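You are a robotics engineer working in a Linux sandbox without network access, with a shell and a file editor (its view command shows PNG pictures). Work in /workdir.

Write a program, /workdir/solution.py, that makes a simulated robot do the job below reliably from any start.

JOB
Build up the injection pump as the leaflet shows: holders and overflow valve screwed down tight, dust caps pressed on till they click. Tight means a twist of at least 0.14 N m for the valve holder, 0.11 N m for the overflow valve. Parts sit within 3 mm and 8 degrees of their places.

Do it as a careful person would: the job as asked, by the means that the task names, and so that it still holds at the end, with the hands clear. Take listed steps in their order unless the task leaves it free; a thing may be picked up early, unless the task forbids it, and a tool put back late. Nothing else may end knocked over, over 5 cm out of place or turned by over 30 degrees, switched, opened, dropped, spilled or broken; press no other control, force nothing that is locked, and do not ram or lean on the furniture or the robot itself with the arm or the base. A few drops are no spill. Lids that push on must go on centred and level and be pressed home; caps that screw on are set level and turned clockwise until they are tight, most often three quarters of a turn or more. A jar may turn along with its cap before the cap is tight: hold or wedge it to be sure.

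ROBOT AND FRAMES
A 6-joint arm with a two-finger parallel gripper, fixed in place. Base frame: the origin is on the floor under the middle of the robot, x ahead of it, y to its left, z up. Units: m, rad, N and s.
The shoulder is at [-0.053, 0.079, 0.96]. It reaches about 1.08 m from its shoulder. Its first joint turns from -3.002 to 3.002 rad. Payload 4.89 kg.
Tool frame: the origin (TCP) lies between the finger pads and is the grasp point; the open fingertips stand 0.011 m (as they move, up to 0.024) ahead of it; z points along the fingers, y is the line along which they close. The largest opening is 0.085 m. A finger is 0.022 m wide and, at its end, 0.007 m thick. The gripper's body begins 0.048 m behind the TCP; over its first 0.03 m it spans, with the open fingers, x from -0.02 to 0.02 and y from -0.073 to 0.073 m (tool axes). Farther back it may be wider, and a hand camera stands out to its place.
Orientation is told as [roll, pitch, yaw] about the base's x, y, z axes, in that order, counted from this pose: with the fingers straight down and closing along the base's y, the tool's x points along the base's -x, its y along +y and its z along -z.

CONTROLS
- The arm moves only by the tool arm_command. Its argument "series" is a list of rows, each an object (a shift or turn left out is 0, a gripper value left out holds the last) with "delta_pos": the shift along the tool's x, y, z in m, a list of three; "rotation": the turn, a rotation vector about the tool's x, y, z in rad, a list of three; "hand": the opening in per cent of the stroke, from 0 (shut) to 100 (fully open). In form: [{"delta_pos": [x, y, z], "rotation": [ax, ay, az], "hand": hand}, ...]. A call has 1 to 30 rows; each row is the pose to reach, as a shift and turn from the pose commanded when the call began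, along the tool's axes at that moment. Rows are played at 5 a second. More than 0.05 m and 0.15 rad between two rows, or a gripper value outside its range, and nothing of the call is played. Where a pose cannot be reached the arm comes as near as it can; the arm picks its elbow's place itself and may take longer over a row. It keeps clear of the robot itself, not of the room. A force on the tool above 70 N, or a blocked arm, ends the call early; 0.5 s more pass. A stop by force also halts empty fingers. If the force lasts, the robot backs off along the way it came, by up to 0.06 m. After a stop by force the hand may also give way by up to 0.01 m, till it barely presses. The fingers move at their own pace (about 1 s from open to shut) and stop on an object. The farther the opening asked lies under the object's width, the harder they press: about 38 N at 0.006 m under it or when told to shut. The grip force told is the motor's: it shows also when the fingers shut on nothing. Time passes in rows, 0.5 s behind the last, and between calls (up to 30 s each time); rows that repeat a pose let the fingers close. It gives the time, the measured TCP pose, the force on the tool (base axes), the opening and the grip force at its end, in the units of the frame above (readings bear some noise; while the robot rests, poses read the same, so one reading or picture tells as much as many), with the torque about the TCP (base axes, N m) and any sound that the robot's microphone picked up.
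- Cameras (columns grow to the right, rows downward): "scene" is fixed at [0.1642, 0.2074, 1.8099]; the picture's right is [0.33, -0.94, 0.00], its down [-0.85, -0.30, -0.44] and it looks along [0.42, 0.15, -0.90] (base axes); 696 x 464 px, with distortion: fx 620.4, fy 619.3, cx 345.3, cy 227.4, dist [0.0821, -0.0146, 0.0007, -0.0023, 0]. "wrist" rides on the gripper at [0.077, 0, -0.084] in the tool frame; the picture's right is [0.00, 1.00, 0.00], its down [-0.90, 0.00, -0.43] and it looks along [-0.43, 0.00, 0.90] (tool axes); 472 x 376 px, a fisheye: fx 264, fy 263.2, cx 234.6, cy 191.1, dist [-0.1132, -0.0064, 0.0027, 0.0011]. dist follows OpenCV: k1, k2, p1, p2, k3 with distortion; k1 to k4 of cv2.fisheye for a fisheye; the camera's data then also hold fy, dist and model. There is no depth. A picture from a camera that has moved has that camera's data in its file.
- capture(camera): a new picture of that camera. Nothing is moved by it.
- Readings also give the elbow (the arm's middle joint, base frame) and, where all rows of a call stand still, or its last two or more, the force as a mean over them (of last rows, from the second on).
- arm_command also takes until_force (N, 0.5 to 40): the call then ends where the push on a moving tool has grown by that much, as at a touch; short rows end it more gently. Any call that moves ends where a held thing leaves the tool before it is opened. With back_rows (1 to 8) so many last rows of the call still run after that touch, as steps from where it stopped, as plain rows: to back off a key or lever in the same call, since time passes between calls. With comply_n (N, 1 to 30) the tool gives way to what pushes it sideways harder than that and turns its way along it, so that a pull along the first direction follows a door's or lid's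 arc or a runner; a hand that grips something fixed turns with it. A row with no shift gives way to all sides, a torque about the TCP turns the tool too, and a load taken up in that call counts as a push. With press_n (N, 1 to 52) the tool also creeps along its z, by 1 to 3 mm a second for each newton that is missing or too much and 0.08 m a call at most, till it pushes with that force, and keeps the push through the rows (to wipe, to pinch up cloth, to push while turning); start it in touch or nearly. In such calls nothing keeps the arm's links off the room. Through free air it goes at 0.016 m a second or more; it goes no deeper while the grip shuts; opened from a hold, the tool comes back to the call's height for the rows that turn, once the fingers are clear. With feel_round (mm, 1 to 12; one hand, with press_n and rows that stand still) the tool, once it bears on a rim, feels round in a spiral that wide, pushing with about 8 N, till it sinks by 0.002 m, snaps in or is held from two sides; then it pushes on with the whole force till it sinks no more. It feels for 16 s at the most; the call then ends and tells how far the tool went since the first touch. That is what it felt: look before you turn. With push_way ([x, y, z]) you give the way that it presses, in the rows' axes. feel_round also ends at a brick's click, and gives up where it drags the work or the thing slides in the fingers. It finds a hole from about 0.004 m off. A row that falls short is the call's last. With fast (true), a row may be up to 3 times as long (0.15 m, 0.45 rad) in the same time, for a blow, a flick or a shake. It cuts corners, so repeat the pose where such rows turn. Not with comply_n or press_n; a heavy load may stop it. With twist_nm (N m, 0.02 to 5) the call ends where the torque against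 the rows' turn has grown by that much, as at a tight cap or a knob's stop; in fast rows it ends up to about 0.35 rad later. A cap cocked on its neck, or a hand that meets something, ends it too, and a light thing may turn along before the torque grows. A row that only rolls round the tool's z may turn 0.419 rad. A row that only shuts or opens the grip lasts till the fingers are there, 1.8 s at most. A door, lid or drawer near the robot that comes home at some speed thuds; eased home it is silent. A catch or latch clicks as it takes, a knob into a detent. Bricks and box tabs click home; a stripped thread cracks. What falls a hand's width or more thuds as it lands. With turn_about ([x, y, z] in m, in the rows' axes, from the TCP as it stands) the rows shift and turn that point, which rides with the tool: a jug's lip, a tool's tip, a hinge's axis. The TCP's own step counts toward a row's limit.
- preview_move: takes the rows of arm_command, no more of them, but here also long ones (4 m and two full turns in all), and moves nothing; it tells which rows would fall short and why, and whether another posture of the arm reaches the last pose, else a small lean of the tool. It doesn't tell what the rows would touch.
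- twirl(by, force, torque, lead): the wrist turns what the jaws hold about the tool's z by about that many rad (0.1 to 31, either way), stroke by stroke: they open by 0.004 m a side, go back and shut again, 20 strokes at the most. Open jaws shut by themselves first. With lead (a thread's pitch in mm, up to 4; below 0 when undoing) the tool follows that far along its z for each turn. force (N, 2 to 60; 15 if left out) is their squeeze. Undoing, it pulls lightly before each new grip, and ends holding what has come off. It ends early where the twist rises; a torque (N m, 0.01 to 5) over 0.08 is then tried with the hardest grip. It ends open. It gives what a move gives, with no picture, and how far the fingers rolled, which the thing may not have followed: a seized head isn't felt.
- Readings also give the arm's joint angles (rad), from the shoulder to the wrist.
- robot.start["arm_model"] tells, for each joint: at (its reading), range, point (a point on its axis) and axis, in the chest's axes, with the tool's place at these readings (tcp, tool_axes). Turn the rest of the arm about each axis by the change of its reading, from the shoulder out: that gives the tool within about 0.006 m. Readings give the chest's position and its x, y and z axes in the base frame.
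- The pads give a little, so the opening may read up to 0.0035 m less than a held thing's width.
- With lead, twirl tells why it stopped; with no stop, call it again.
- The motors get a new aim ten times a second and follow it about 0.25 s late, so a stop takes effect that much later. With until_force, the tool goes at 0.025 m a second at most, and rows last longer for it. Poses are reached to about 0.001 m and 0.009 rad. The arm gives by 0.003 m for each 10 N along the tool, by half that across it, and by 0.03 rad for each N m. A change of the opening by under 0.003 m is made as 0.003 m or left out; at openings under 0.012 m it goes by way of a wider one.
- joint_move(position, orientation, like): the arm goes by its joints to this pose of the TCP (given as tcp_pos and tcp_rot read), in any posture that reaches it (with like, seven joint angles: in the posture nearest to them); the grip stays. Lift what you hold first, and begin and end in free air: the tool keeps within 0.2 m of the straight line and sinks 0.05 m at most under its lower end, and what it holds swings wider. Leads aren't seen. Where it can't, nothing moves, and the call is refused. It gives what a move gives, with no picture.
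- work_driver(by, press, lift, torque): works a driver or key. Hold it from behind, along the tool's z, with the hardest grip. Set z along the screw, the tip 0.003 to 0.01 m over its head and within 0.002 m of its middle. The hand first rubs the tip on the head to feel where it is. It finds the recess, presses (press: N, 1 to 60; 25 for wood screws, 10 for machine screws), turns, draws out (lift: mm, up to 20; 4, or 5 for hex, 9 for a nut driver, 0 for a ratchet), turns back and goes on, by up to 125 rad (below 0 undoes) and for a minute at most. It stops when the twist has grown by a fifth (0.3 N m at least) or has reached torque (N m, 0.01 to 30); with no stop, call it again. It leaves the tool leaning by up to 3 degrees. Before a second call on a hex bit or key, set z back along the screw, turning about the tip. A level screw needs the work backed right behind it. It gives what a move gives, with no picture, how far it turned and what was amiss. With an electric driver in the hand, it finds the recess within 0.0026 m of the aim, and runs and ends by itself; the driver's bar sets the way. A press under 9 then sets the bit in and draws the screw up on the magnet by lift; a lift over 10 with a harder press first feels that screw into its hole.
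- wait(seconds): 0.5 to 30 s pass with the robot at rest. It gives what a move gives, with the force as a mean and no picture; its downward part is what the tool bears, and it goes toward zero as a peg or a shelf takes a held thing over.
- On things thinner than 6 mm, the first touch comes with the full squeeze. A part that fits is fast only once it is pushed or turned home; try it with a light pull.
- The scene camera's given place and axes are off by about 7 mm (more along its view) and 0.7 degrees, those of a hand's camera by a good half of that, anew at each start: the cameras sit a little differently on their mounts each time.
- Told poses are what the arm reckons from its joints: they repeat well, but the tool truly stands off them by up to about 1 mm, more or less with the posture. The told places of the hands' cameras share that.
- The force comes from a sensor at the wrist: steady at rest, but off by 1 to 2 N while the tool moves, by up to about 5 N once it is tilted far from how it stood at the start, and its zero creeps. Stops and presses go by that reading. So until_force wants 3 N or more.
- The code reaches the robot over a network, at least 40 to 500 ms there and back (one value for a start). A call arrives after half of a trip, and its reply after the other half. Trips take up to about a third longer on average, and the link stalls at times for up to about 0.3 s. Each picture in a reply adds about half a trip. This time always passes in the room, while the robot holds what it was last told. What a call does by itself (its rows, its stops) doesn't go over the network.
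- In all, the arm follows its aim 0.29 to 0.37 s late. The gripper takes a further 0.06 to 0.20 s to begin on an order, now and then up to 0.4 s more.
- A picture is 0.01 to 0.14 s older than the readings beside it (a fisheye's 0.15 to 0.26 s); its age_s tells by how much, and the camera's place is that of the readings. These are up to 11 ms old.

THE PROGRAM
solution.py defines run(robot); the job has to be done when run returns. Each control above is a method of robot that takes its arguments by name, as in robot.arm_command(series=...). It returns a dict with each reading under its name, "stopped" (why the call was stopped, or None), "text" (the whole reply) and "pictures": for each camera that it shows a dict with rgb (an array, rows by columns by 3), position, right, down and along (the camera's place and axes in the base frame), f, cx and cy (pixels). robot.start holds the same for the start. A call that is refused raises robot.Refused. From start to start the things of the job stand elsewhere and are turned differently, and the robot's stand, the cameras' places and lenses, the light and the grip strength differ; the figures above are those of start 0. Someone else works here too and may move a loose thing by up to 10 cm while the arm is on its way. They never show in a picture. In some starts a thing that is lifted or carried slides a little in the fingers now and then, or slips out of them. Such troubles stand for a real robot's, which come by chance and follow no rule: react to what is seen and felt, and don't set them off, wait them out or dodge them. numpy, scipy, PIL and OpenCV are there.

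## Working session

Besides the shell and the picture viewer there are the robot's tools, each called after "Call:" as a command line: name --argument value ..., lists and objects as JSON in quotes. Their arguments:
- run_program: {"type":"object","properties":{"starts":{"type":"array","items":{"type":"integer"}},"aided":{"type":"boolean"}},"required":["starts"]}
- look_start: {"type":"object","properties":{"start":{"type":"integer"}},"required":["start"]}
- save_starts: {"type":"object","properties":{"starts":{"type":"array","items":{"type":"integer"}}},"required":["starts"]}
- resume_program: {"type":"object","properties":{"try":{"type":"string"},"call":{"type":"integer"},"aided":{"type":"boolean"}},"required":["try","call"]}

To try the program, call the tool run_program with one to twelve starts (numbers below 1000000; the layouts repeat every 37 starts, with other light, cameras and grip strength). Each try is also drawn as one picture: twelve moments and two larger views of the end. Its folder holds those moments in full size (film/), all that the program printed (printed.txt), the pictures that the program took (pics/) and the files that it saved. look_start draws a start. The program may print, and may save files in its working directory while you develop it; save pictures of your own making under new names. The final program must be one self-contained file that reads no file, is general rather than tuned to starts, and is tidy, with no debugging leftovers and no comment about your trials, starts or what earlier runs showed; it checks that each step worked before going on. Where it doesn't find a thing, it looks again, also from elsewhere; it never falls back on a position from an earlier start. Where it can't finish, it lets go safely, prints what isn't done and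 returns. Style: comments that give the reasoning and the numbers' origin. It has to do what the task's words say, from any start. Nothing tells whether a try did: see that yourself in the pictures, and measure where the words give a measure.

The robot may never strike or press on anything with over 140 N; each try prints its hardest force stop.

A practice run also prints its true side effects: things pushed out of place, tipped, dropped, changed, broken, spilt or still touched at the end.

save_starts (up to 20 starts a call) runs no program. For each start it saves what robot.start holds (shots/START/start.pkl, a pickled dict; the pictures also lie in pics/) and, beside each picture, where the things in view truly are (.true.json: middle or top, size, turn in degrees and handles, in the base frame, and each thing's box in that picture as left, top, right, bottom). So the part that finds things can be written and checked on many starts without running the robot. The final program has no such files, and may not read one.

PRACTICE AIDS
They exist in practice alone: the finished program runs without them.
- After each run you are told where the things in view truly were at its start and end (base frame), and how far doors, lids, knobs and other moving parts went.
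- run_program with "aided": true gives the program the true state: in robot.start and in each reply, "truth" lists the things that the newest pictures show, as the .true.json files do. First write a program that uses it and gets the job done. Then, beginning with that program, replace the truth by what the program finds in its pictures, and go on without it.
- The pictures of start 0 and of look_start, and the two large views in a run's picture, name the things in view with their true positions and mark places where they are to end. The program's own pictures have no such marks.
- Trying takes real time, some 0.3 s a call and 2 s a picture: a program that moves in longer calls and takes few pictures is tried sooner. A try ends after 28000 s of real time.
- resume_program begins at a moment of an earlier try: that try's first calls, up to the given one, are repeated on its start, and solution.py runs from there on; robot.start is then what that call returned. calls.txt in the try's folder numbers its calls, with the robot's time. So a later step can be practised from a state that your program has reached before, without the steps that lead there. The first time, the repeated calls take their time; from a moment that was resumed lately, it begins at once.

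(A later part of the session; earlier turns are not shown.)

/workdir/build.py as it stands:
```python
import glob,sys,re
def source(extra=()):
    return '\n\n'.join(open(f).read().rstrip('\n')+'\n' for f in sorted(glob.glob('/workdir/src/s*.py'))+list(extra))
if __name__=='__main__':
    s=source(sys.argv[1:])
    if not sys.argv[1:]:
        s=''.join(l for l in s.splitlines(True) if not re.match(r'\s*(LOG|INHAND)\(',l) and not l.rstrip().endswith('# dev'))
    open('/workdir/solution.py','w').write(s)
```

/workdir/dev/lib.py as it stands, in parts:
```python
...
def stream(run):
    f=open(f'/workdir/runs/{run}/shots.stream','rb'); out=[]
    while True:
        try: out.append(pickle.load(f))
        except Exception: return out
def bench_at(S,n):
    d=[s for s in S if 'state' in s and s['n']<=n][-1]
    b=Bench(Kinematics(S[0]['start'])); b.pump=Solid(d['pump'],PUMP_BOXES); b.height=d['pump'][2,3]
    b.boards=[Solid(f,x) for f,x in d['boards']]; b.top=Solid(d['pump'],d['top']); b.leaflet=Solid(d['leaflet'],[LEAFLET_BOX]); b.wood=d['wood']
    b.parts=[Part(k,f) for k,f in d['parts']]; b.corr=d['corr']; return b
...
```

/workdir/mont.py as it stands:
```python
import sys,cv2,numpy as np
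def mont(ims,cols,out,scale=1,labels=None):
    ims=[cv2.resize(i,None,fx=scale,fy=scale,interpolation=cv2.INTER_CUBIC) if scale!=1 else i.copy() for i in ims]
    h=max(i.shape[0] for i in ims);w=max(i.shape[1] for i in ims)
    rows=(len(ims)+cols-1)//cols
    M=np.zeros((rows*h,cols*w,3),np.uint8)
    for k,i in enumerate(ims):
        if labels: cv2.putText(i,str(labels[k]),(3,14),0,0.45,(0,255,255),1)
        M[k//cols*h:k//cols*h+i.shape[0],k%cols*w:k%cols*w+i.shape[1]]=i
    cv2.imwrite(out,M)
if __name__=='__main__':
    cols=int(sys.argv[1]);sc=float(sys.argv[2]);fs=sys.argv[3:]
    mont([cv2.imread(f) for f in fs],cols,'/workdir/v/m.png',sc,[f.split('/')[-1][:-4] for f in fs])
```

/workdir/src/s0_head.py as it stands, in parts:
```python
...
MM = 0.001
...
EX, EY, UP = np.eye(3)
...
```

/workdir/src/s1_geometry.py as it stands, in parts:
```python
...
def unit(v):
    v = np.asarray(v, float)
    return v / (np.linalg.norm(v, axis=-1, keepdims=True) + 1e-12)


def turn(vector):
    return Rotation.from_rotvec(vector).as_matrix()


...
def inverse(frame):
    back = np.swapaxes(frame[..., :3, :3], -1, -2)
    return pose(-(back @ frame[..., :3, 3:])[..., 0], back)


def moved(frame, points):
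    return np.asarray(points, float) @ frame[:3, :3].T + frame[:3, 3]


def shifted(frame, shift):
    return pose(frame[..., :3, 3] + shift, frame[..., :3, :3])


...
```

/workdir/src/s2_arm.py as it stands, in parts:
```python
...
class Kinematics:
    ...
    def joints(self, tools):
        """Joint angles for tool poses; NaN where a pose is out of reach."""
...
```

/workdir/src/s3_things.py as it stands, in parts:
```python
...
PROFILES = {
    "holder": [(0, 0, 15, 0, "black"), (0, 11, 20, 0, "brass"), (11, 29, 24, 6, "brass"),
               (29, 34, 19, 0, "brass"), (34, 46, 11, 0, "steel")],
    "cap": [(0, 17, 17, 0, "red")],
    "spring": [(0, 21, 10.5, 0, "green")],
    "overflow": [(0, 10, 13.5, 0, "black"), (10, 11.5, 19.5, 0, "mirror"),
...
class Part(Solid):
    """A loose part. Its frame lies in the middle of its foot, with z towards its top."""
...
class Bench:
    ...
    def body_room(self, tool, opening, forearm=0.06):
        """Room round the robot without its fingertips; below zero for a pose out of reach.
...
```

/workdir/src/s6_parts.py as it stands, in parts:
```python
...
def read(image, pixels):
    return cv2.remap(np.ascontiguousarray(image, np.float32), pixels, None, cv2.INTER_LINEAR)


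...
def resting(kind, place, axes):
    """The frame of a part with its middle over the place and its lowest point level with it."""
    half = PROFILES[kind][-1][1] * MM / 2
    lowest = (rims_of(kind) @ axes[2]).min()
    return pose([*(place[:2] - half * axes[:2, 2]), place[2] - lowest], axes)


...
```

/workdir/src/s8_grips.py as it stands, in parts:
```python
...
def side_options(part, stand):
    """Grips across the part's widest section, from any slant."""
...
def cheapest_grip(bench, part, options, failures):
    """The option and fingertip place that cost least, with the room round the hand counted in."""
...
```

Call:
run_program --starts '[120,119,80,88,91,92,93,94,95,96,97,98]'

```text
start 120: the program ran to its end; ended at 1643 s after 725 calls; force stops 0; side effects: none; picture: runs/020_start120/film.png
truly, at the start (base frame, m): delivery valve middle [0.593, 0.669, 0.755], turned -163.0 degrees; delivery spring middle [0.714, 0.453, 0.75], turned 16.0 degrees; delivery valve middle [0.721, 0.49, 0.755], turned 118.0 degrees; delivery spring middle [0.69, 0.53, 0.76], turned -71.0 degrees; delivery valve middle [0.685, 0.812, 0.755], turned -99.0 degrees; delivery spring middle [0.663, 0.304, 0.75], turned -166.0 degrees; delivery valve middle [0.69, 0.635, 0.765], turned -43.0 degrees; valve holder middle [0.618, 0.356, 0.752], turned 112.0 degrees; dust cap middle [0.626, 0.007, 0.749], turned 149.0 degrees; valve holder middle [0.776, 0.406, 0.76], turned -157.0 degrees; dust cap middle [0.907, 0.125, 0.749], turned -52.0 degrees; valve holder middle [0.696, -0.073, 0.752], turned 51.0 degrees; dust cap middle [0.672, 0.366, 0.749], turned -62.0 degrees; valve holder middle [0.788, 0.215, 0.752], turned -154.0 degrees; dust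 cap middle [0.738, 0.341, 0.749], turned 44.0 degrees; overflow valve middle [0.599, 0.229, 0.749], turned 29.0 degrees
truly, at the end (base frame, m): delivery valve middle [0.836, 0.397, 0.853], turned 179.0 degrees; delivery spring middle [0.714, 0.453, 0.75], turned 16.0 degrees; delivery valve middle [0.834, 0.445, 0.853], turned 117.0 degrees; delivery spring middle [0.69, 0.53, 0.76], turned -71.0 degrees; delivery valve middle [0.839, 0.35, 0.853], turned -123.0 degrees; delivery spring middle [0.663, 0.304, 0.75], turned -166.0 degrees; delivery valve middle [0.664, 0.43, 0.747], turned -55.0 degrees; valve holder middle [0.618, 0.356, 0.752], turned 112.0 degrees; dust cap middle [0.626, 0.007, 0.749], turned 149.0 degrees; valve holder middle [0.776, 0.406, 0.76], turned -157.0 degrees; dust cap middle [0.907, 0.125, 0.749], turned -52.0 degrees; valve holder middle [0.696, -0.073, 0.752], turned 51.0 degrees; dust cap middle [0.672, 0.366, 0.749], turned -62.0 degrees; valve holder middle [0.788, 0.215, 0.752], turned -154.0 degrees; dust cap middle [0.738, 0.341, 0.749], turned 44.0 degrees; overflow valve middle [0.599, 0.229, 0.749], turned 29.0 degrees
delivery valve 2: the delivery valve slipped out of the fingers
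Stopping: too many attempts went wrong with the delivery valve 4.
Not done: delivery valve 4, spring 1, spring 2, spring 3, spring 4, valve holder 1, valve holder 2, valve holder 3, valve holder 4, overflow valve, dust cap 1, dust cap 2, dust cap 3, dust cap 4.
real 2512 cpu 101 rss 268

start 119: the program ran to its end; ended at 1424 s after 688 calls; force stops 0; side effects: none; picture: runs/020_start119/film.png
truly, at the start (base frame, m): delivery valve middle [0.61, 0.238, 0.755], turned 16.0 degrees; delivery spring middle [0.779, 0.462, 0.75], turned -166.0 degrees; delivery valve middle [0.532, 0.272, 0.755], turned -36.0 degrees; delivery spring middle [0.602, 0.587, 0.76], turned -55.0 degrees; delivery valve middle [0.703, 0.455, 0.747], turned 95.0 degrees; delivery spring middle [0.747, 0.606, 0.75], turned 158.0 degrees; delivery valve middle [0.519, 0.228, 0.755], turned 68.0 degrees; delivery spring middle [0.65, 0.291, 0.75], turned -106.0 degrees; valve holder middle [0.596, 0.303, 0.752], turned -122.0 degrees; dust cap middle [0.664, 0.255, 0.748], turned 86.0 degrees; valve holder middle [0.607, -0.151, 0.762], turned 172.0 degrees; dust cap middle [0.52, -0.088, 0.758], turned -78.0 degrees; valve holder middle [0.544, 0.141, 0.752], turned -94.0 degrees; dust cap middle [0.459, -0.048, 0.749], turned -55.0 degrees; valve holder middle [0.525, 0.049, 0.762], turned 33.0 degrees; dust cap middle [0.591, 0.172, 0.749], turned 145.0 degrees
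truly, at the end (base frame, m): delivery valve middle [0.74, 0.301, 0.853], turned 25.0 degrees; delivery spring middle [0.779, 0.462, 0.75], turned -166.0 degrees; delivery valve middle [0.735, 0.254, 0.853], turned -31.0 degrees; delivery spring middle [0.602, 0.587, 0.76], turned -55.0 degrees; delivery valve middle [0.602, 0.228, 0.747], turned -60.0 degrees; delivery spring middle [0.747, 0.606, 0.75], turned 158.0 degrees; delivery valve middle [0.731, 0.206, 0.853], turned 70.0 degrees; delivery spring middle [0.65, 0.291, 0.75], turned -106.0 degrees; valve holder middle [0.596, 0.303, 0.752], turned -122.0 degrees; dust cap middle [0.664, 0.255, 0.748], turned 86.0 degrees; valve holder middle [0.607, -0.151, 0.762], turned 172.0 degrees; dust cap middle [0.52, -0.088, 0.758], turned -78.0 degrees; valve holder middle [0.544, 0.141, 0.752], turned -94.0 degrees; dust cap middle [0.459, -0.048, 0.749], turned -55.0 degrees; valve holder middle [0.525, 0.049, 0.762], turned 33.0 degrees; dust cap middle [0.591, 0.172, 0.749], turned 145.0 degrees
Stopping: too many attempts went wrong with the delivery valve 4.
Not done: delivery valve 4, spring 1, spring 2, spring 3, spring 4, valve holder 1, valve holder 2, valve holder 3, valve holder 4, overflow valve, dust cap 1, dust cap 2, dust cap 3, dust cap 4.
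real 2229 cpu 86 rss 275

start 80: the program ran to its end; ended at 1654 s after 598 calls; force stops 0; side effects: none; picture: runs/020_start80/film.png
truly, at the start (base frame, m): delivery valve middle [0.919, 0.425, 0.755], turned 175.0 degrees; delivery spring middle [0.626, 0.425, 0.75], turned -5.0 degrees; delivery valve middle [0.715, 0.224, 0.755], turned -98.0 degrees; delivery spring middle [0.62, 0.093, 0.75], turned 18.0 degrees; delivery valve middle [0.704, 0.137, 0.755], turned 99.0 degrees; delivery spring middle [0.752, 0.521, 0.76], turned -11.0 degrees; delivery valve middle [0.803, 0.559, 0.755], turned 143.0 degrees; delivery spring middle [0.839, 0.407, 0.75], turned -24.0 degrees; valve holder middle [0.607, 0.3, 0.752], turned -66.0 degrees; dust cap middle [0.705, 0.093, 0.749], turned 166.0 degrees; valve holder middle [0.553, -0.139, 0.762], turned 125.0 degrees; dust cap middle [0.551, -0.259, 0.749], turned 116.0 degrees; valve holder middle [0.644, 0.037, 0.762], turned 62.0 degrees; dust cap middle [0.715, -0.231, 0.749], turned -6.0 degrees; valve holder middle [0.502, -0.082, 0.752], turned -123.0 degrees; dust cap middle [0.694, -0.303, 0.749], turned -177.0 degrees
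truly, at the end (base frame, m): valve holder middle [0.821, 0.184, 0.87], turned -152.0 degrees; dust cap middle [0.831, 0.231, 0.889], turned 153.0 degrees; valve holder middle [0.81, 0.138, 0.87], turned -30.0 degrees; dust cap middle [0.8, 0.091, 0.889], turned 167.0 degrees; valve holder middle [0.831, 0.231, 0.87], turned 74.0 degrees; dust cap middle [0.821, 0.184, 0.889], turned 38.0 degrees; valve holder middle [0.8, 0.091, 0.87], turned 171.0 degrees; dust cap middle [0.81, 0.138, 0.889], turned -137.0 degrees; overflow valve middle [0.789, 0.042, 0.866], turned 163.0 degrees; leaflet middle [0.986, 0.013, 0.873], turned -99.0 degrees; parts board middle [0.616, -0.069, 0.748], turned -102.0 degrees
The pump is built up.
real 2834 cpu 67 rss 275

start 88: the program ran to its end; ended at 1672 s after 606 calls; force stops 0; side effects: none; picture: runs/020_start88/film.png
truly, at the start (base frame, m): delivery valve middle [0.801, 0.641, 0.755], turned 174.0 degrees; delivery spring middle [0.673, 0.725, 0.75], turned -173.0 degrees; delivery valve middle [0.591, 0.346, 0.755], turned 118.0 degrees; delivery spring middle [0.68, 0.368, 0.75], turned -79.0 degrees; delivery valve middle [0.816, 0.538, 0.755], turned -140.0 degrees; delivery spring middle [0.713, 0.639, 0.76], turned -136.0 degrees; delivery valve middle [0.547, 0.439, 0.755], turned 149.0 degrees; delivery spring middle [0.666, 0.543, 0.76], turned -17.0 degrees; valve holder middle [0.633, 0.153, 0.762], turned 21.0 degrees; dust cap middle [0.692, 0.329, 0.749], turned -97.0 degrees; valve holder middle [0.633, 0.257, 0.752], turned -172.0 degrees; dust cap middle [0.533, 0.126, 0.749], turned 22.0 degrees; valve holder middle [0.526, 0.036, 0.752], turned 5.0 degrees; dust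 cap middle [0.711, -0.105, 0.749], turned -13.0 degrees; valve holder middle [0.69, 0.222, 0.752], turned -66.0 degrees; dust cap middle [0.635, 0.333, 0.749], turned -9.0 degrees
truly, at the end (base frame, m): valve holder middle [0.788, 0.299, 0.87], turned 19.0 degrees; dust cap middle [0.795, 0.395, 0.889], turned -69.0 degrees; valve holder middle [0.791, 0.347, 0.87], turned 128.0 degrees; dust cap middle [0.788, 0.299, 0.889], turned 45.0 degrees; valve holder middle [0.785, 0.251, 0.87], turned -80.0 degrees; dust cap middle [0.785, 0.251, 0.889], turned 21.0 degrees; valve holder middle [0.795, 0.395, 0.87], turned -156.0 degrees; dust cap middle [0.791, 0.347, 0.889], turned 1.0 degrees; overflow valve middle [0.781, 0.201, 0.866], turned -83.0 degrees; leaflet middle [1.078, 0.198, 0.873], turned -93.0 degrees; parts board middle [0.626, 0.066, 0.748], turned -94.0 degrees
The pump is built up.
real 2888 cpu 86 rss 276

start 91: the program ran to its end; ended at 1824 s after 705 calls; force stops 0; side effects: none; picture: runs/020_start91/film.png
truly, at the start (base frame, m): delivery valve middle [0.727, 0.588, 0.755], turned -81.0 degrees; delivery spring middle [0.572, 0.291, 0.76], turned 67.0 degrees; delivery valve middle [0.613, 0.53, 0.755], turned 115.0 degrees; delivery spring middle [0.544, 0.257, 0.75], turned 98.0 degrees; delivery valve middle [0.562, 0.405, 0.755], turned -133.0 degrees; delivery spring middle [0.861, 0.27, 0.75], turned 152.0 degrees; delivery valve middle [0.814, 0.296, 0.755], turned -163.0 degrees; delivery spring middle [0.646, -0.091, 0.75], turned 174.0 degrees; valve holder middle [0.578, 0.155, 0.752], turned -46.0 degrees; dust cap middle [0.667, -0.255, 0.749], turned -94.0 degrees; valve holder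 middle [0.462, 0.013, 0.752], turned -113.0 degrees; dust cap middle [0.645, 0.22, 0.749], turned 9.0 degrees; valve holder middle [0.477, -0.233, 0.762], turned 70.0 degrees; dust cap middle [0.462, -0.063, 0.748], turned -103.0 degrees; valve holder middle [0.519, -0.165, 0.762], turned 33.0 degrees; dust cap middle [0.619, 0.067, 0.749], turned 3.0 degrees
truly, at the end (base frame, m): valve holder middle [0.754, 0.167, 0.87], turned 73.0 degrees; dust cap middle [0.731, 0.074, 0.889], turned -62.0 degrees; valve holder middle [0.743, 0.12, 0.87], turned -47.0 degrees; dust cap middle [0.743, 0.12, 0.889], turned 4.0 degrees; valve holder middle [0.72, 0.027, 0.87], turned 40.0 degrees; dust cap middle [0.72, 0.027, 0.889], turned -44.0 degrees; valve holder middle [0.731, 0.074, 0.87], turned -94.0 degrees; dust cap middle [0.754, 0.167, 0.889], turned 17.0 degrees; overflow valve middle [0.708, -0.021, 0.866], turned 79.0 degrees; leaflet middle [0.977, 0.053, 0.873], turned -99.0 degrees; parts board middle [0.532, -0.128, 0.748], turned -104.0 degrees
valve holder 1: the arm did not get to its goal (stopped in row 8: the held thing left the tool; the commanded pose is now the measured one)
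valve holder 2: the arm did not get to its goal (stopped in row 4: the held thing left the tool; the commanded pose is now the measured one)
overflow valve: the overflow valve slipped out of the fingers
The pump is built up.
real 3051 cpu 92 rss 270

start 92: the program ran to its end; ended at 1840 s after 636 calls; force stops 0; side effects: none; picture: runs/020_start92/film.png
truly, at the start (base frame, m): delivery valve middle [0.515, 0.419, 0.755], turned 19.0 degrees; delivery spring middle [0.532, 0.467, 0.75], turned -72.0 degrees; delivery valve middle [0.644, 0.582, 0.765], turned 77.0 degrees; delivery spring middle [0.591, 0.566, 0.76], turned -136.0 degrees; delivery valve middle [0.558, 0.414, 0.755], turned -171.0 degrees; delivery spring middle [0.421, 0.718, 0.75], turned 100.0 degrees; delivery valve middle [0.443, 0.497, 0.755], turned -160.0 degrees; delivery spring middle [0.649, 0.253, 0.758], turned -1.0 degrees; valve holder middle [0.499, 0.355, 0.752], turned 19.0 degrees; dust cap middle [0.571, 0.377, 0.749], turned -27.0 degrees; valve holder middle [0.658, 0.159, 0.752], turned -55.0 degrees; dust cap middle [0.563, 0.324, 0.749], turned -152.0 degrees; valve holder middle [0.635, -0.028, 0.752], turned 156.0 degrees; valve holder middle [0.595, 0.236, 0.753], turned 178.0 degrees; dust cap middle [0.519, 0.302, 0.749], turned -62.0 degrees; overflow valve middle [0.486, 0.243, 0.749], turned 78.0 degrees
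truly, at the end (base frame, m): valve holder middle [0.689, 0.376, 0.87], turned 34.0 degrees; dust cap middle [0.689, 0.376, 0.889], turned -25.0 degrees; valve holder middle [0.692, 0.328, 0.87], turned 108.0 degrees; dust cap middle [0.686, 0.424, 0.889], turned -134.0 degrees; valve holder middle [0.695, 0.28, 0.87], turned -152.0 degrees; dust cap middle [0.695, 0.28, 0.889], turned -109.0 degrees; valve holder middle [0.686, 0.424, 0.87], turned -99.0 degrees; dust cap middle [0.692, 0.328, 0.889], turned -49.0 degrees; overflow valve middle [0.698, 0.23, 0.866], turned 83.0 degrees; leaflet middle [0.929, 0.36, 0.873], turned -76.0 degrees; parts board middle [0.544, 0.085, 0.748], turned -89.0 degrees
valve holder 2: the valve holder is no longer where it was
The pump is built up.
real 3174 cpu 143 rss 278

start 93: the program ran to its end; ended at 1741 s after 629 calls; force stops 0; side effects: none; picture: runs/020_start93/film.png
truly, at the start (base frame, m): delivery valve middle [0.915, 0.381, 0.755], turned -95.0 degrees; delivery spring middle [0.753, 0.461, 0.76], turned -96.0 degrees; delivery valve middle [0.589, 0.465, 0.755], turned -7.0 degrees; delivery spring middle [0.667, 0.59, 0.745], turned 170.0 degrees; delivery valve middle [0.677, 0.318, 0.755], turned 54.0 degrees; delivery spring middle [0.704, 0.523, 0.76], turned 109.0 degrees; delivery valve middle [0.602, 0.585, 0.755], turned 90.0 degrees; delivery spring middle [0.602, 0.534, 0.75], turned 9.0 degrees; valve holder middle [0.669, 0.123, 0.752], turned 109.0 degrees; dust cap middle [0.563, 0.299, 0.749], turned -74.0 degrees; valve holder middle [0.581, 0.052, 0.762], turned 97.0 degrees; dust cap middle [0.509, 0.08, 0.749], turned -53.0 degrees; valve holder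 middle [0.602, 0.221, 0.752], turned -35.0 degrees; dust cap middle [0.534, -0.272, 0.749], turned 22.0 degrees; valve holder middle [0.582, 0.176, 0.752], turned 114.0 degrees; dust cap middle [0.553, -0.22, 0.749], turned -52.0 degrees
truly, at the end (base frame, m): valve holder middle [0.791, 0.261, 0.87], turned -96.0 degrees; dust cap middle [0.768, 0.119, 0.889], turned -80.0 degrees; valve holder middle [0.768, 0.119, 0.87], turned -29.0 degrees; dust cap middle [0.791, 0.261, 0.889], turned -32.0 degrees; valve holder middle [0.783, 0.214, 0.87], turned -111.0 degrees; dust cap middle [0.775, 0.167, 0.889], turned 82.0 degrees; valve holder middle [0.775, 0.167, 0.87], turned 53.0 degrees; dust cap middle [0.783, 0.214, 0.889], turned 10.0 degrees; overflow valve middle [0.76, 0.07, 0.866], turned 107.0 degrees; leaflet middle [1.035, 0.198, 0.873], turned -96.0 degrees; parts board middle [0.593, -0.041, 0.748], turned -98.0 degrees
dust cap 2: the fingers did not close on the dust cap
dust cap 4: the dust cap is no longer where it was
The pump is built up.
real 2915 cpu 72 rss 274

start 94: the program ran to its end; ended at 1857 s after 688 calls; force stops 0; side effects: none; picture: runs/020_start94/film.png
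truly, at the start (base frame, m): delivery valve middle [0.649, 0.711, 0.755], turned -1.0 degrees; delivery spring middle [0.818, 0.58, 0.76], turned 24.0 degrees; delivery valve middle [0.659, 0.296, 0.755], turned 76.0 degrees; delivery spring middle [0.716, 0.385, 0.75], turned -42.0 degrees; delivery valve middle [0.669, 0.227, 0.755], turned -64.0 degrees; delivery spring middle [0.736, 0.349, 0.75], turned -103.0 degrees; delivery valve middle [0.585, 0.274, 0.755], turned -141.0 degrees; delivery spring middle [0.706, 0.291, 0.75], turned 33.0 degrees; valve holder middle [0.762, 0.012, 0.752], turned -39.0 degrees; dust cap middle [0.63, 0.368, 0.749], turned 126.0 degrees; valve holder middle [0.703, -0.115, 0.752], turned 155.0 degrees; dust cap middle [0.572, 0.036, 0.758], turned -143.0 degrees; valve holder middle [0.602, -0.16, 0.752], turned -36.0 degrees; dust cap middle [0.53, -0.018, 0.749], turned 103.0 degrees; valve holder middle [0.614, -0.053, 0.762], turned -151.0 degrees; dust cap middle [0.616, 0.194, 0.749], turned 60.0 degrees
truly, at the end (base frame, m): valve holder middle [0.831, 0.329, 0.87], turned 166.0 degrees; dust cap middle [0.825, 0.282, 0.889], turned 131.0 degrees; valve holder middle [0.82, 0.234, 0.87], turned 141.0 degrees; dust cap middle [0.814, 0.186, 0.889], turned -98.0 degrees; valve holder middle [0.814, 0.186, 0.87], turned -87.0 degrees; dust cap middle [0.831, 0.329, 0.889], turned 140.0 degrees; valve holder middle [0.825, 0.282, 0.87], turned 170.0 degrees; dust cap middle [0.82, 0.234, 0.889], turned 2.0 degrees; overflow valve middle [0.808, 0.137, 0.866], turned 28.0 degrees; leaflet middle [1.067, 0.173, 0.873], turned -86.0 degrees; parts board middle [0.63, 0.042, 0.748], turned -93.0 degrees
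dust cap 1: the fingers did not get down to the dust cap
dust cap 1: the dust cap has moved
dust cap 3: the fingers did not get down to the dust cap
dust cap 3: the dust cap has moved
The pump is built up.
real 3134 cpu 125 rss 275

start 95: the program ran to its end; ended at 1708 s after 588 calls; force stops 0; side effects: none; picture: runs/020_start95/film.png
truly, at the start (base frame, m): delivery valve middle [0.676, 0.489, 0.755], turned 58.0 degrees; delivery spring middle [0.653, 0.091, 0.75], turned 156.0 degrees; delivery valve middle [0.514, 0.36, 0.755], turned -138.0 degrees; delivery spring middle [0.65, 0.208, 0.75], turned -13.0 degrees; delivery valve middle [0.565, 0.066, 0.755], turned 106.0 degrees; delivery spring middle [0.728, -0.006, 0.75], turned -57.0 degrees; delivery valve middle [0.841, 0.42, 0.755], turned -27.0 degrees; delivery spring middle [0.624, 0.315, 0.76], turned -88.0 degrees; valve holder middle [0.827, -0.077, 0.752], turned -144.0 degrees; dust cap middle [0.738, 0.292, 0.749], turned -93.0 degrees; valve holder middle [0.621, 0.147, 0.752], turned -50.0 degrees; dust cap middle [0.638, 0.046, 0.749], turned -14.0 degrees; valve holder middle [0.728, 0.157, 0.753], turned -114.0 degrees; dust cap middle [0.866, -0.209, 0.749], turned -17.0 degrees; valve holder middle [0.748, -0.319, 0.753], turned -18.0 degrees; dust cap middle [0.679, 0.044, 0.749], turned -34.0 degrees
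truly, at the end (base frame, m): valve holder middle [0.807, 0.185, 0.87], turned 160.0 degrees; dust cap middle [0.816, 0.137, 0.889], turned -74.0 degrees; valve holder middle [0.824, 0.09, 0.87], turned 119.0 degrees; dust cap middle [0.824, 0.09, 0.889], turned 8.0 degrees; valve holder middle [0.816, 0.137, 0.87], turned 139.0 degrees; dust cap middle [0.832, 0.043, 0.889], turned 16.0 degrees; valve holder middle [0.832, 0.043, 0.87], turned 23.0 degrees; dust cap middle [0.807, 0.185, 0.889], turned -6.0 degrees; overflow valve middle [0.841, -0.006, 0.866], turned 53.0 degrees; leaflet middle [1.098, 0.036, 0.873], turned -65.0 degrees; parts board middle [0.697, -0.172, 0.748], turned -84.0 degrees
The pump is built up.
real 2902 cpu 87 rss 271

start 96: the program ran to its end; ended at 1813 s after 656 calls; force stops 0; side effects: none; picture: runs/020_start96/film.png
truly, at the start (base frame, m): delivery valve middle [0.724, 0.274, 0.755], turned -148.0 degrees; delivery spring middle [0.605, 0.348, 0.75], turned -45.0 degrees; delivery valve middle [0.641, 0.513, 0.755], turned -67.0 degrees; delivery spring middle [0.833, 0.473, 0.75], turned 9.0 degrees; delivery valve middle [0.826, 0.595, 0.755], turned -135.0 degrees; delivery spring middle [0.655, 0.343, 0.75], turned -159.0 degrees; delivery valve middle [0.622, 0.201, 0.755], turned 142.0 degrees; delivery spring middle [0.764, 0.034, 0.75], turned -29.0 degrees; valve holder middle [0.758, 0.191, 0.76], turned -27.0 degrees; dust cap middle [0.589, -0.115, 0.758], turned -8.0 degrees; valve holder middle [0.667, 0.254, 0.752], turned -47.0 degrees; dust cap middle [0.706, 0.191, 0.749], turned -85.0 degrees; valve holder middle [0.673, -0.161, 0.752], turned 119.0 degrees; dust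 cap middle [0.634, -0.201, 0.749], turned 20.0 degrees; valve holder middle [0.566, 0.187, 0.752], turned 151.0 degrees; dust cap middle [0.69, -0.211, 0.749], turned 170.0 degrees
truly, at the end (base frame, m): valve holder middle [0.839, 0.294, 0.87], turned -138.0 degrees; dust cap middle [0.809, 0.153, 0.889], turned 18.0 degrees; valve holder middle [0.829, 0.247, 0.87], turned 163.0 degrees; dust cap middle [0.839, 0.294, 0.889], turned -64.0 degrees; valve holder middle [0.809, 0.153, 0.87], turned -45.0 degrees; dust cap middle [0.829, 0.247, 0.889], turned 67.0 degrees; valve holder middle [0.819, 0.2, 0.87], turned -25.0 degrees; dust cap middle [0.819, 0.2, 0.889], turned -144.0 degrees; overflow valve middle [0.798, 0.104, 0.866], turned 71.0 degrees; leaflet middle [1.101, 0.143, 0.873], turned -99.0 degrees; parts board middle [0.626, -0.009, 0.748], turned -102.0 degrees
dust cap 2: the fingers did not close on the dust cap
dust cap 4: the dust cap is no longer where it was
The pump is built up.
real 3108 cpu 128 rss 271

start 97: the program ran to its end; ended at 1576 s after 589 calls; force stops 0; side effects: none; picture: runs/020_start97/film.png
truly, at the start (base frame, m): delivery valve middle [0.441, 0.464, 0.755], turned -80.0 degrees; delivery spring middle [0.412, 0.559, 0.75], turned 59.0 degrees; delivery valve middle [0.434, 0.623, 0.755], turned 134.0 degrees; delivery spring middle [0.572, 0.555, 0.75], turned 91.0 degrees; delivery valve middle [0.515, 0.715, 0.765], turned 165.0 degrees; delivery spring middle [0.619, 0.804, 0.75], turned -177.0 degrees; delivery valve middle [0.586, 0.356, 0.755], turned 55.0 degrees; delivery spring middle [0.491, 0.465, 0.75], turned -84.0 degrees; valve holder middle [0.45, 0.219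, 0.752], turned -175.0 degrees; dust cap middle [0.785, 0.233, 0.749], turned 148.0 degrees; valve holder middle [0.523, 0.542, 0.752], turned -2.0 degrees; dust cap middle [0.521, 0.195, 0.758], turned -168.0 degrees; valve holder middle [0.557, 0.457, 0.752], turned -107.0 degrees; dust cap middle [0.456, 0.428, 0.749], turned -135.0 degrees; valve holder middle [0.631, 0.273, 0.752], turned 95.0 degrees; dust cap middle [0.704, 0.145, 0.749], turned -179.0 degrees
truly, at the end (base frame, m): valve holder middle [0.68, 0.385, 0.87], turned 174.0 degrees; dust cap middle [0.67, 0.528, 0.889], turned 180.0 degrees; valve holder middle [0.677, 0.433, 0.87], turned 33.0 degrees; dust cap middle [0.677, 0.433, 0.889], turned -133.0 degrees; valve holder middle [0.674, 0.48, 0.87], turned -99.0 degrees; dust cap middle [0.674, 0.48, 0.889], turned -127.0 degrees; valve holder middle [0.67, 0.528, 0.87], turned 45.0 degrees; dust cap middle [0.68, 0.385, 0.889], turned -148.0 degrees; overflow valve middle [0.683, 0.335, 0.866], turned -88.0 degrees; leaflet middle [0.951, 0.335, 0.873], turned -84.0 degrees; parts board middle [0.548, 0.18, 0.748], turned -86.0 degrees
The pump is built up.
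real 2641 cpu 74 rss 277

start 98: the program ran to its end; ended at 1773 s after 636 calls; force stops 0; side effects: none; picture: runs/020_start98/film.png
truly, at the start (base frame, m): delivery valve middle [0.638, 0.301, 0.755], turned 74.0 degrees; delivery spring middle [0.904, 0.527, 0.75], turned -5.0 degrees; delivery valve middle [0.898, 0.409, 0.755], turned 75.0 degrees; delivery spring middle [0.772, 0.204, 0.75], turned 107.0 degrees; delivery valve middle [0.68, 0.131, 0.755], turned 135.0 degrees; delivery spring middle [0.65, 0.251, 0.75], turned -62.0 degrees; delivery valve middle [0.778, 0.546, 0.755], turned -175.0 degrees; delivery spring middle [0.629, 0.164, 0.75], turned -114.0 degrees; valve holder middle [0.575, 0.11, 0.752], turned -10.0 degrees; dust cap middle [0.722, 0.135, 0.749], turned -164.0 degrees; valve holder middle [0.648, -0.099, 0.762], turned -179.0 degrees; dust cap middle [0.635, 0.058, 0.749], turned 81.0 degrees; valve holder middle [0.728, -0.236, 0.752], turned 13.0 degrees; dust cap middle [0.619, 0.052, 0.748], turned -100.0 degrees; valve holder middle [0.527, -0.137, 0.752], turned 130.0 degrees; dust cap middle [0.685, 0.024, 0.749], turned 67.0 degrees
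truly, at the end (base frame, m): valve holder middle [0.844, 0.136, 0.87], turned 73.0 degrees; dust cap middle [0.844, 0.136, 0.889], turned -154.0 degrees; valve holder middle [0.856, 0.183, 0.87], turned -162.0 degrees; dust cap middle [0.832, 0.09, 0.889], turned 104.0 degrees; valve holder middle [0.832, 0.09, 0.87], turned -92.0 degrees; dust cap middle [0.82, 0.043, 0.889], turned -163.0 degrees; valve holder middle [0.82, 0.043, 0.87], turned 178.0 degrees; dust cap middle [0.856, 0.183, 0.889], turned 92.0 degrees; overflow valve middle [0.807, -0.005, 0.866], turned -21.0 degrees; leaflet middle [1.057, 0.036, 0.873], turned -118.0 degrees; parts board middle [0.635, -0.123, 0.748], turned -103.0 degrees
The pump is built up.
real 2968 cpu 69 rss 273
```

```bash
cd /workdir && for s in 119 120; do grep -n '^#' runs/020_start$s/log.txt | grep -v 'loose\|has_moved' | awk '/MOUNTED valve 2/{f=1} f' | cut -c1-130 | sed -n 1,16p; done; echo; awk '/drag|NONE/ || /1[2-9]\.[0-9]'"'"'/' /tmp/t56.txt | cut -c1-150; wc -l /tmp/t56.txt; head -1 /tmp/t56.txt; tail -1 /tmp/t56.txt; pgrep -f t56
```

```text
133:# MOUNTED valve 2 clock 225.1
141:# inspected valve [0.7033 0.4554 0.7472] tilt 90
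142:# grip valve 9.7 [ 0. -0. -1.] [-0.     -0.1305 -0.9914] 14.8 26.8 [0. 0. 1.]
152:# put down at -0.0
162:# inspected valve [0.6032 0.2287 0.7468] tilt 90
163:# grip valve 9.2 [-0.  0. -1.] [-0.  0. -1.] 14.8 26.8 [0. 0. 1.]
173:# put down at -0.3
183:# inspected valve [0.6037 0.2284 0.7466] tilt 90
184:# grip valve 9.1 [-0.  0. -1.] [-0.  0. -1.] 14.8 26.8 [0. 0. 1.]
194:# put down at -0.6
204:# inspected valve [0.6039 0.2279 0.7457] tilt 90
205:# grip valve 9.2 [-0.  0. -1.] [-0.  0. -1.] 14.8 26.8 [0. 0. 1.]
215:# put down at -1.2
225:# inspected valve [0.6022 0.229  0.7468] tilt 90
226:# grip valve 9.1 [-0.  0. -1.] [-0.  0. -1.] 14.8 26.8 [0. 0. 1.]
236:# put down at 0.0
181:# MOUNTED valve 2 clock 349.5
189:# inspected valve [0.7164 0.6044 0.7573] tilt 87
190:# grip valve 10.1 [-0.1305  0.     -0.9914] [-0.0332  0.0639 -0.9974] 14.8 26.8 [0. 0. 1.]
200:# put down at 1.0
210:# inspected valve [0.6653 0.431  0.746 ] tilt 90
211:# grip valve 9.1 [-0.  0. -1.] [-0.  0. -1.] 14.8 26.8 [0. 0. 1.]
221:# put down at -0.5
231:# inspected valve [0.6638 0.4293 0.746 ] tilt 90
232:# grip valve 9.1 [-0.  0. -1.] [-0.  0. -1.] 14.8 26.8 [0. 0. 1.]
242:# put down at -0.3
252:# inspected valve [0.6638 0.4307 0.746 ] tilt 90
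253:# grip valve 9.1 [-0.  0. -1.] [-0.  0. -1.] 14.8 26.8 [0. 0. 1.]
263:# put down at -0.6
273:# inspected valve [0.6646 0.4297 0.7458] tilt 90
274:# grip valve 9.1 [-0.  0. -1.] [-0.  0. -1.] 14.8 26.8 [0. 0. 1.]
284:# put down at -0.8

2 014_start76 holder [179. -43.  12.] tilt 90 reach 0.81 ['14.6', '14.5', '18.8', '13.3']
11 017_start85 holder [-103.  -75.   11.] tilt 90 reach 0.70 ['14.9', '14.9', '15.1', '14.5']
21 013_start58 holder [189. -25.  12.] tilt 90 reach 0.77 ['14.2', '16.9', '18.1', '13.8']
22 013_start59 holder [ 45. -57.  20.] tilt 90 reach 0.72 ['12.2', '12.2', '12.8', '9.6']
26 013_start63 spring [-87. -47.  19.] tilt 0 reach 0.67 ['9.9', '11.9', '16.4', '6.6']
29 014_start66 overflow [ 418. -256.    9.] tilt 90 reach 0.44 ['12.4', '13.8', '13.0', '12.4']
32 013_start69 holder [-46. -55.  20.] tilt 90 reach 0.79 ['12.0', '12.0', '12.6', '11.3']
33 017_start107 holder [-85. -62.  20.] tilt 90 reach 0.81 ['11.9', '12.8', '13.2', '11.7']
34 013_start71 holder [212. -58.  12.] tilt 90 reach 0.62 ['14.6', '14.6', '14.0', '14.7']
200 /tmp/t56.txt
36 layouts; missing {19}
36 013_start73 valve [-279.   37.   15.] tilt 0 reach 0.87 ['0.0']
```

```bash
cd /workdir && export OMP_NUM_THREADS=1 OPENBLAS_NUM_THREADS=1 && cat > dev/t57.py <<'E'
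exec(open('/workdir/dev/lib.py').read())
def test():
  for run in ('020_start119','020_start120'):
    S=stream(run); b=bench_at(S,300); K=b.kinematics
    p=[q for q in b.parts if q.kind=='valve' and q.middle[2]<0.8][0]
    print(run,moved(inverse(b.pump.frame),p.middle)*1000,p.axis@b.pump.frame[:3,:3],'to robot',unit((K.base-p.middle)*[1,1,0])@b.pump.frame[:3,:3])
    print('  near',[(q.kind,(moved(inverse(b.pump.frame),q.middle)*1000).round()) for q in b.parts if np.linalg.norm(q.middle-p.middle)<0.09 and q is not p])
    for name,o in (('stand',list(side_options(p,True))),('lay',list(side_options(p,False)))):
        g=cheapest_grip(b,p,o,[]); print('  ',name,g and ('%.1f'%g.cost,g.tool[:3,2],g.up,K.joints(g.tool).round(2),g.held.middle*1000,b.body_room(g.tool,g.opening)))
test()
print('old'); exec(open('/workdir/src_bak5/s8_grips.py').read()); test()
E
python3 dev/t57.py; grep -h '# grip valve' runs/01[1-9]*/log.txt runs/020*/log.txt | grep -v True | awk '{print $4}' | sort -n | uniq -c | tr '\n' ' '
```

```text
020_start119 [  11.715  -129.4324    6.775 ] [ 0.5772 -0.8166  0.    ] to robot [ 0.4671 -0.8842  0.    ]
  near [('holder', array([ -61., -143.,   12.])), ('cap', array([  70., -137.,    8.])), ('cap', array([-18., -71.,   9.])), ('spring', array([-54., -89.,  10.]))]
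   stand ('10.6', array([ 0.6107,  0.3564, -0.7071]), array([ 0.7071, -0.    , -0.7071]), array([ 0.01,  0.78,  2.32,  3.82,  1.21, -0.38]), array([ 7.4497,  0.    , 19.5331]), np.float64(0.00971460184273451))
   lay ('9.1', array([-0.,  0., -1.]), array([-0.,  0., -1.]), array([ 0.17,  0.59,  1.88,  2.46,  1.57, -0.35]), array([ 7.    ,  0.    , 19.4828]), np.float64(0.02278514986184598))
020_start120 [ -67.8049 -170.0085    6.525 ] [ 0.4464 -0.8948  0.    ] to robot [ 0.5251 -0.8511  0.    ]
  near [('holder', array([   4., -221.,   12.])), ('cap', array([  -3., -165.,    8.])), ('spring', array([ -87., -118.,   10.]))]
   stand ('10.9', array([ 0.6107,  0.3564, -0.7071]), array([ 0.7071, -0.    , -0.7071]), array([ 0.41,  0.89,  1.87,  3.54,  1.48, -0.09]), array([ 7.4497, -0.    , 19.5331]), np.float64(0.014693087937958217))
   lay ('9.1', array([-0.,  0., -1.]), array([-0.,  0., -1.]), array([ 0.44,  0.85,  1.35,  2.21,  1.57, -0.09]), array([ 7.    , -0.    , 19.4828]), np.float64(0.03))
old
020_start119 [  11.715  -129.4324    6.775 ] [ 0.5772 -0.8166  0.    ] to robot [ 0.4671 -0.8842  0.    ]
  near [('holder', array([ -61., -143.,   12.])), ('cap', array([  70., -137.,    8.])), ('cap', array([-18., -71.,   9.])), ('spring', array([-54., -89.,  10.]))]
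   stand ('10.6', array([ 0.6107,  0.3564, -0.7071]), array([ 0.7071, -0.    , -0.7071]), array([ 0.01,  0.78,  2.32,  3.82,  1.21, -0.38]), array([ 7.4497,  0.    , 19.5331]), np.float64(0.00971460184273451))
   lay ('9.1', array([-0.,  0., -1.]), array([-0.,  0., -1.]), array([ 0.17,  0.59,  1.88,  2.46,  1.57, -0.35]), array([ 7.    ,  0.    , 19.4828]), np.float64(0.02278514986184598))
020_start120 [ -67.8049 -170.0085    6.525 ] [ 0.4464 -0.8948  0.    ] to robot [ 0.5251 -0.8511  0.    ]
  near [('holder', array([   4., -221.,   12.])), ('cap', array([  -3., -165.,    8.])), ('spring', array([ -87., -118.,   10.]))]
   stand ('10.9', array([ 0.6107,  0.3564, -0.7071]), array([ 0.7071, -0.    , -0.7071]), array([ 0.41,  0.89,  1.87,  3.54,  1.48, -0.09]), array([ 7.4497, -0.    , 19.5331]), np.float64(0.014693087937958217))
   lay ('9.1', array([-0.,  0., -1.]), array([-0.,  0., -1.]), array([ 0.44,  0.85,  1.35,  2.21,  1.57, -0.09]), array([ 7.    ,  0.    , 19.4828]), np.float64(0.03))
     10 3.1       2 3.2       9 3.4       2 3.9       2 4.0       1 4.2       2 4.5       1 7.0       1 8.3       1 8.4       1 8.5       3 8.6       2 8.7       3 8.8       2 8.9       2 9.0      86 9.1      12 9.2       2 9.4       1 9.5       1 9.6       2 9.7       1 9.8       1 9.9       1 10.0       2 10.1       1 10.3       2 10.4       3 10.6       2 10.8       1 12.5       1 17.0       1 18.1 
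```

```bash
cd /workdir && grep -n '^def \|^class ' src/s6_parts.py; sed -n '/^def resting/,/^def hollowness/p' src/s6_parts.py | head -190
```

```text
32:def tones_of(view):
37:def wood_colour(views, pump):
48:def read(image, pixels):
52:def disc(radius):
56:class Evidence:
123:class Blend:
136:class Patch:
188:def resting(kind, place, axes):
195:def is_hexagon(kind):
199:def likely_turns(kind, propped):
210:def fit_part(kind, evidence, seed, bench):
238:def polish(kind, evidence, place, axes, cell):
265:def squared(part, bench):
280:def turned_over(part):
284:def find_parts(evidence, bench, grid):
312:def has_moved(part, evidence):
324:def hollowness(cap, views):
339:def fit_board(boxes, evidence, frame, steps):
368:def find_boards(evidence, bench, grid):
390:def find_top_and_leaflet(evidence, bench, grid):
def resting(kind, place, axes):
    """The frame of a part with its middle over the place and its lowest point level with it."""
    half = PROFILES[kind][-1][1] * MM / 2
    lowest = (rims_of(kind) @ axes[2]).min()
    return pose([*(place[:2] - half * axes[:2, 2]), place[2] - lowest], axes)


def is_hexagon(kind):
    return any(section[3] for section in PROFILES[kind])


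def likely_turns(kind, propped):
    """How a part can rest: on its foot, on its head, on its side, or propped on an edge."""
    spins = turn(np.arange(0, 60, 15 if is_hexagon(kind) else 60)[:, None] * DEG * UP)
    round_about = turn(np.arange(0, 360, 18)[:, None] * DEG * UP)
    lying = [axes @ turn(tilt * DEG * EY) for axes in round_about
             for tilt in ((90, 66, 114) if propped else (90,))]
    if len(PROFILES[kind]) == 1:                 # both ends look alike
        return [*spins, *lying[:len(lying) // 2]]
    return [*spins, *lying, *(spins @ turn(np.pi * EX) if is_hexagon(kind) else [])]


def fit_part(kind, evidence, seed, bench):
    """The pose near the seed in which the part agrees best with the views, or None."""
    half = PROFILES[kind][-1][1] * MM / 2
    patches = [Patch(one, kind, seed, half + 24 * MM, 1.1 * MM) for one in evidence]
    levels = bench.levels_near(seed, half + 15 * MM)
    ticks = np.arange(-15, 15.1, 1.2) * MM
    places = np.stack(np.meshgrid(seed[0] + ticks, seed[1] + ticks, levels), -1).reshape(-1, 3)
    guesses = []
    for axes in likely_turns(kind, propped=len(levels) > 1):
        part = Part(kind, pose(seed - half * axes[:, 2], axes))
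        shifts = places + (Part(kind, resting(kind, np.zeros(3), axes)).middle - seed)
        scores = sum(patch.scores(part, shifts) for patch in patches).reshape(-1, len(levels))
        for level, best in enumerate(scores.argmax(0)):
            place = places[best * len(levels) + level]
            guess = Part(kind, resting(kind, place, axes))
            guesses.append((scores[best, level] * bench.likelihood(guess), place, axes))
    guesses.sort(key=lambda guess: -guess[0])
    # Refine the best guess, and close runners-up that point another way or lie at another level.
    cell = min(np.linalg.norm(one.view.eye - seed) for one in evidence) / 500
    tried, fits = [], []
    for score, place, axes in guesses:
        if (score > 0.8 * guesses[0][0] > 0 and len(tried) < 5
                and all(axes[:, 2] @ axis < 0.7 or place[2] != level for axis, level in tried)):
            tried.append((axes[:, 2], place[2]))
            fits += polish(kind, evidence, place, axes, cell)
    return max(fits, key=lambda fit: fit.score * bench.likelihood(fit), default=None)


def polish(kind, evidence, place, axes, cell):
    """Refine a resting pose, first at its tilt and then freely; gives both."""
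    first = Part(kind, resting(kind, place, axes))
    patches = [Patch(one, kind, first.middle, first.length / 2 + 14 * MM, cell) for one in evidence]
    area = sum(np.count_nonzero(patch.draw(first.frame)[0]) for patch in patches)

    def frame_at(x):
        return resting(kind, place + x[:3], turn(x[3] * UP) @ axes @ turn(x[4:]))

    def score(x):
        frame = frame_at(x)
        # The second term: heights are known to a millimetre or two.
        return sum(patch.score(frame) for patch in patches) - area * (x[2] / (12 * MM)) ** 2

    spin = 0.1 * (is_hexagon(kind) or abs(axes[2, 2]) < 0.9)
    level = climb(score, np.zeros(7), [MM, MM, MM, spin, 0, 0, 0], 3)
    free = climb(score, level[0], [MM, MM, MM, 0, 0.12, 0.12, 0.15 * is_hexagon(kind)], 3)
    fits = []
    for x, value in (level, free):
        part = Part(kind, frame_at(x))
        known = np.concatenate([patch.known[patch.draw(part.frame)[0] > 0] for patch in patches])
        part.score = value * cell ** 2
        part.likeness = value / max(known.sum(), 0.6 * len(known), 1)
        fits.append(part)
    return fits


def squared(part, bench):
    """A part that stands nearly upright on a top stands exactly upright, and exactly on it."""
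    frame = part.frame
    if part.axis[2] < 0 and len(PROFILES[part.kind]) == 1:
        frame = turned_over(part).frame
    levels = np.array(bench.levels_near(part.middle, 8 * MM))
    level = levels[np.abs(levels - part.points()[:, 2].min()).argmin()]
    if abs(frame[2, 2]) > 0.985 and abs(level - part.points()[:, 2].min()) < 3 * MM:
        axis = np.sign(frame[2, 2]) * UP
        across = unit(frame[:3, 0] * [1, 1, 0])
        frame = resting(part.kind, [*part.middle[:2], level],
                        np.column_stack([across, np.cross(axis, across), axis]))
    return Part(part.kind, frame, part.likeness)


def turned_over(part):
    return Part(part.kind, part.frame @ pose(part.length * UP, turn(np.pi * EX)))


def find_parts(evidence, bench, grid):
    """All parts over a grid of points at about their height."""
    blend = Blend(evidence, grid)
    searched = (blend.worth.max(0) > 0.08) & (bench.top.distance(grid * [1, 1, 0]
                                                                 + bench.height * UP) < CELL)
    parts = []
    for mark, kinds in MARKS.items():
        left = searched.copy()
        for _ in range(40):
            votes = [np.maximum(one.votes[..., list(SURFACES).index(mark)], 0) for one in evidence]
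            strength = cv2.GaussianBlur(blend.of(votes), (0, 0), 4 * MM / CELL) * left
            if strength.max() < 0.2:
                break
            spot = np.unravel_index(strength.argmax(), strength.shape)
            away = np.linalg.norm(grid - grid[spot], axis=-1)
            worth = blend.worth[:, away < 14 * MM].mean(1)
            best = [evidence[i] for i in np.argsort(-worth)[:3] if worth[i] > 0.2 * worth.max()]
            fits = [fit_part(kind, best, grid[spot], bench) for kind in kinds]
            fits = [fit for fit in fits if fit and fit.likeness > 0.35
                    and all(other.distance(fit.middle) > 2 * MM for other in parts + bench.parts)]
            if fits:
                parts.append(squared(max(fits, key=lambda fit: fit.score), bench))
                for one in evidence:
                    one.spend(parts[-1])
            left &= away > (6 if fits else 14) * MM
    return parts


def has_moved(part, evidence):
    """Whether a view that shows the part's place fails to show the part there."""
    patch = Patch(evidence, part.kind, part.middle, part.length / 2 + 18 * MM, 0.5 * MM)
    known = patch.known[patch.draw(part.frame)[0] > 0]
    ticks = np.arange(-8, 8.1, 0.5) * MM
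    shifts = np.stack(np.meshgrid(ticks, ticks, 0), -1).reshape(-1, 3)
    scores = patch.scores(part, shifts) / max(known.sum(), 1)
    here = scores[np.linalg.norm(shifts, axis=1) < 2.2 * MM].max()
    LOG('has_moved', part.kind, 'known %.2f here %.2f max %.2f' % (known.mean(), here, scores.max()), shifts[scores.argmax()] * 1000)
    return known.mean() > 0.4 and here < max(0.2, 0.9 * scores.max())


def hollowness(cap, views):
```

```bash
cd /workdir && export OMP_NUM_THREADS=1 OPENBLAS_NUM_THREADS=1 && cat > dev/t58.py <<'E'
exec(open('/workdir/dev/lib.py').read())
S=stream('020_start120'); b=bench_at(S,300); K=b.kinematics
p0=[q for q in b.parts if q.kind=='valve' and q.middle[2]<0.8][0]
for kind in PROFILES:
    out=[]
    for dz in (1,0,-1,-2,-3):
        f=resting(kind,np.array([*p0.middle[:2],b.height]),turn(np.arctan2(*p0.axis[1::-1])*UP)@turn(np.pi/2*EY))
        p=Part(kind,shifted(f,dz*MM*UP)); b.parts=[p]
        g=cheapest_grip(b,p,list(side_options(p,True)),[]); h=cheapest_grip(b,p,list(side_options(p,False)),[])
        out.append('%s/%s'%(g and '%.1f'%g.cost,h and '%.1f'%h.cost))
    print(kind,out)
E
python3 dev/t58.py
```

```text
holder ['4.6/9.3', '4.7/9.3', '4.8/9.3', '4.9/9.3', '5.0/9.3']
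cap ['6.1/9.0', '7.4/9.0', '8.9/9.0', '9.7/9.1', 'None/9.2']
spring ['7.2/9.2', '9.0/9.2', 'None/9.3', 'None/10.5', 'None/11.7']
overflow ['4.8/9.3', '4.9/9.3', '5.0/9.3', '5.4/9.3', '6.2/9.4']
valve ['8.3/9.0', '10.1/9.0', '11.1/9.1', 'None/9.2', 'None/9.3']
```

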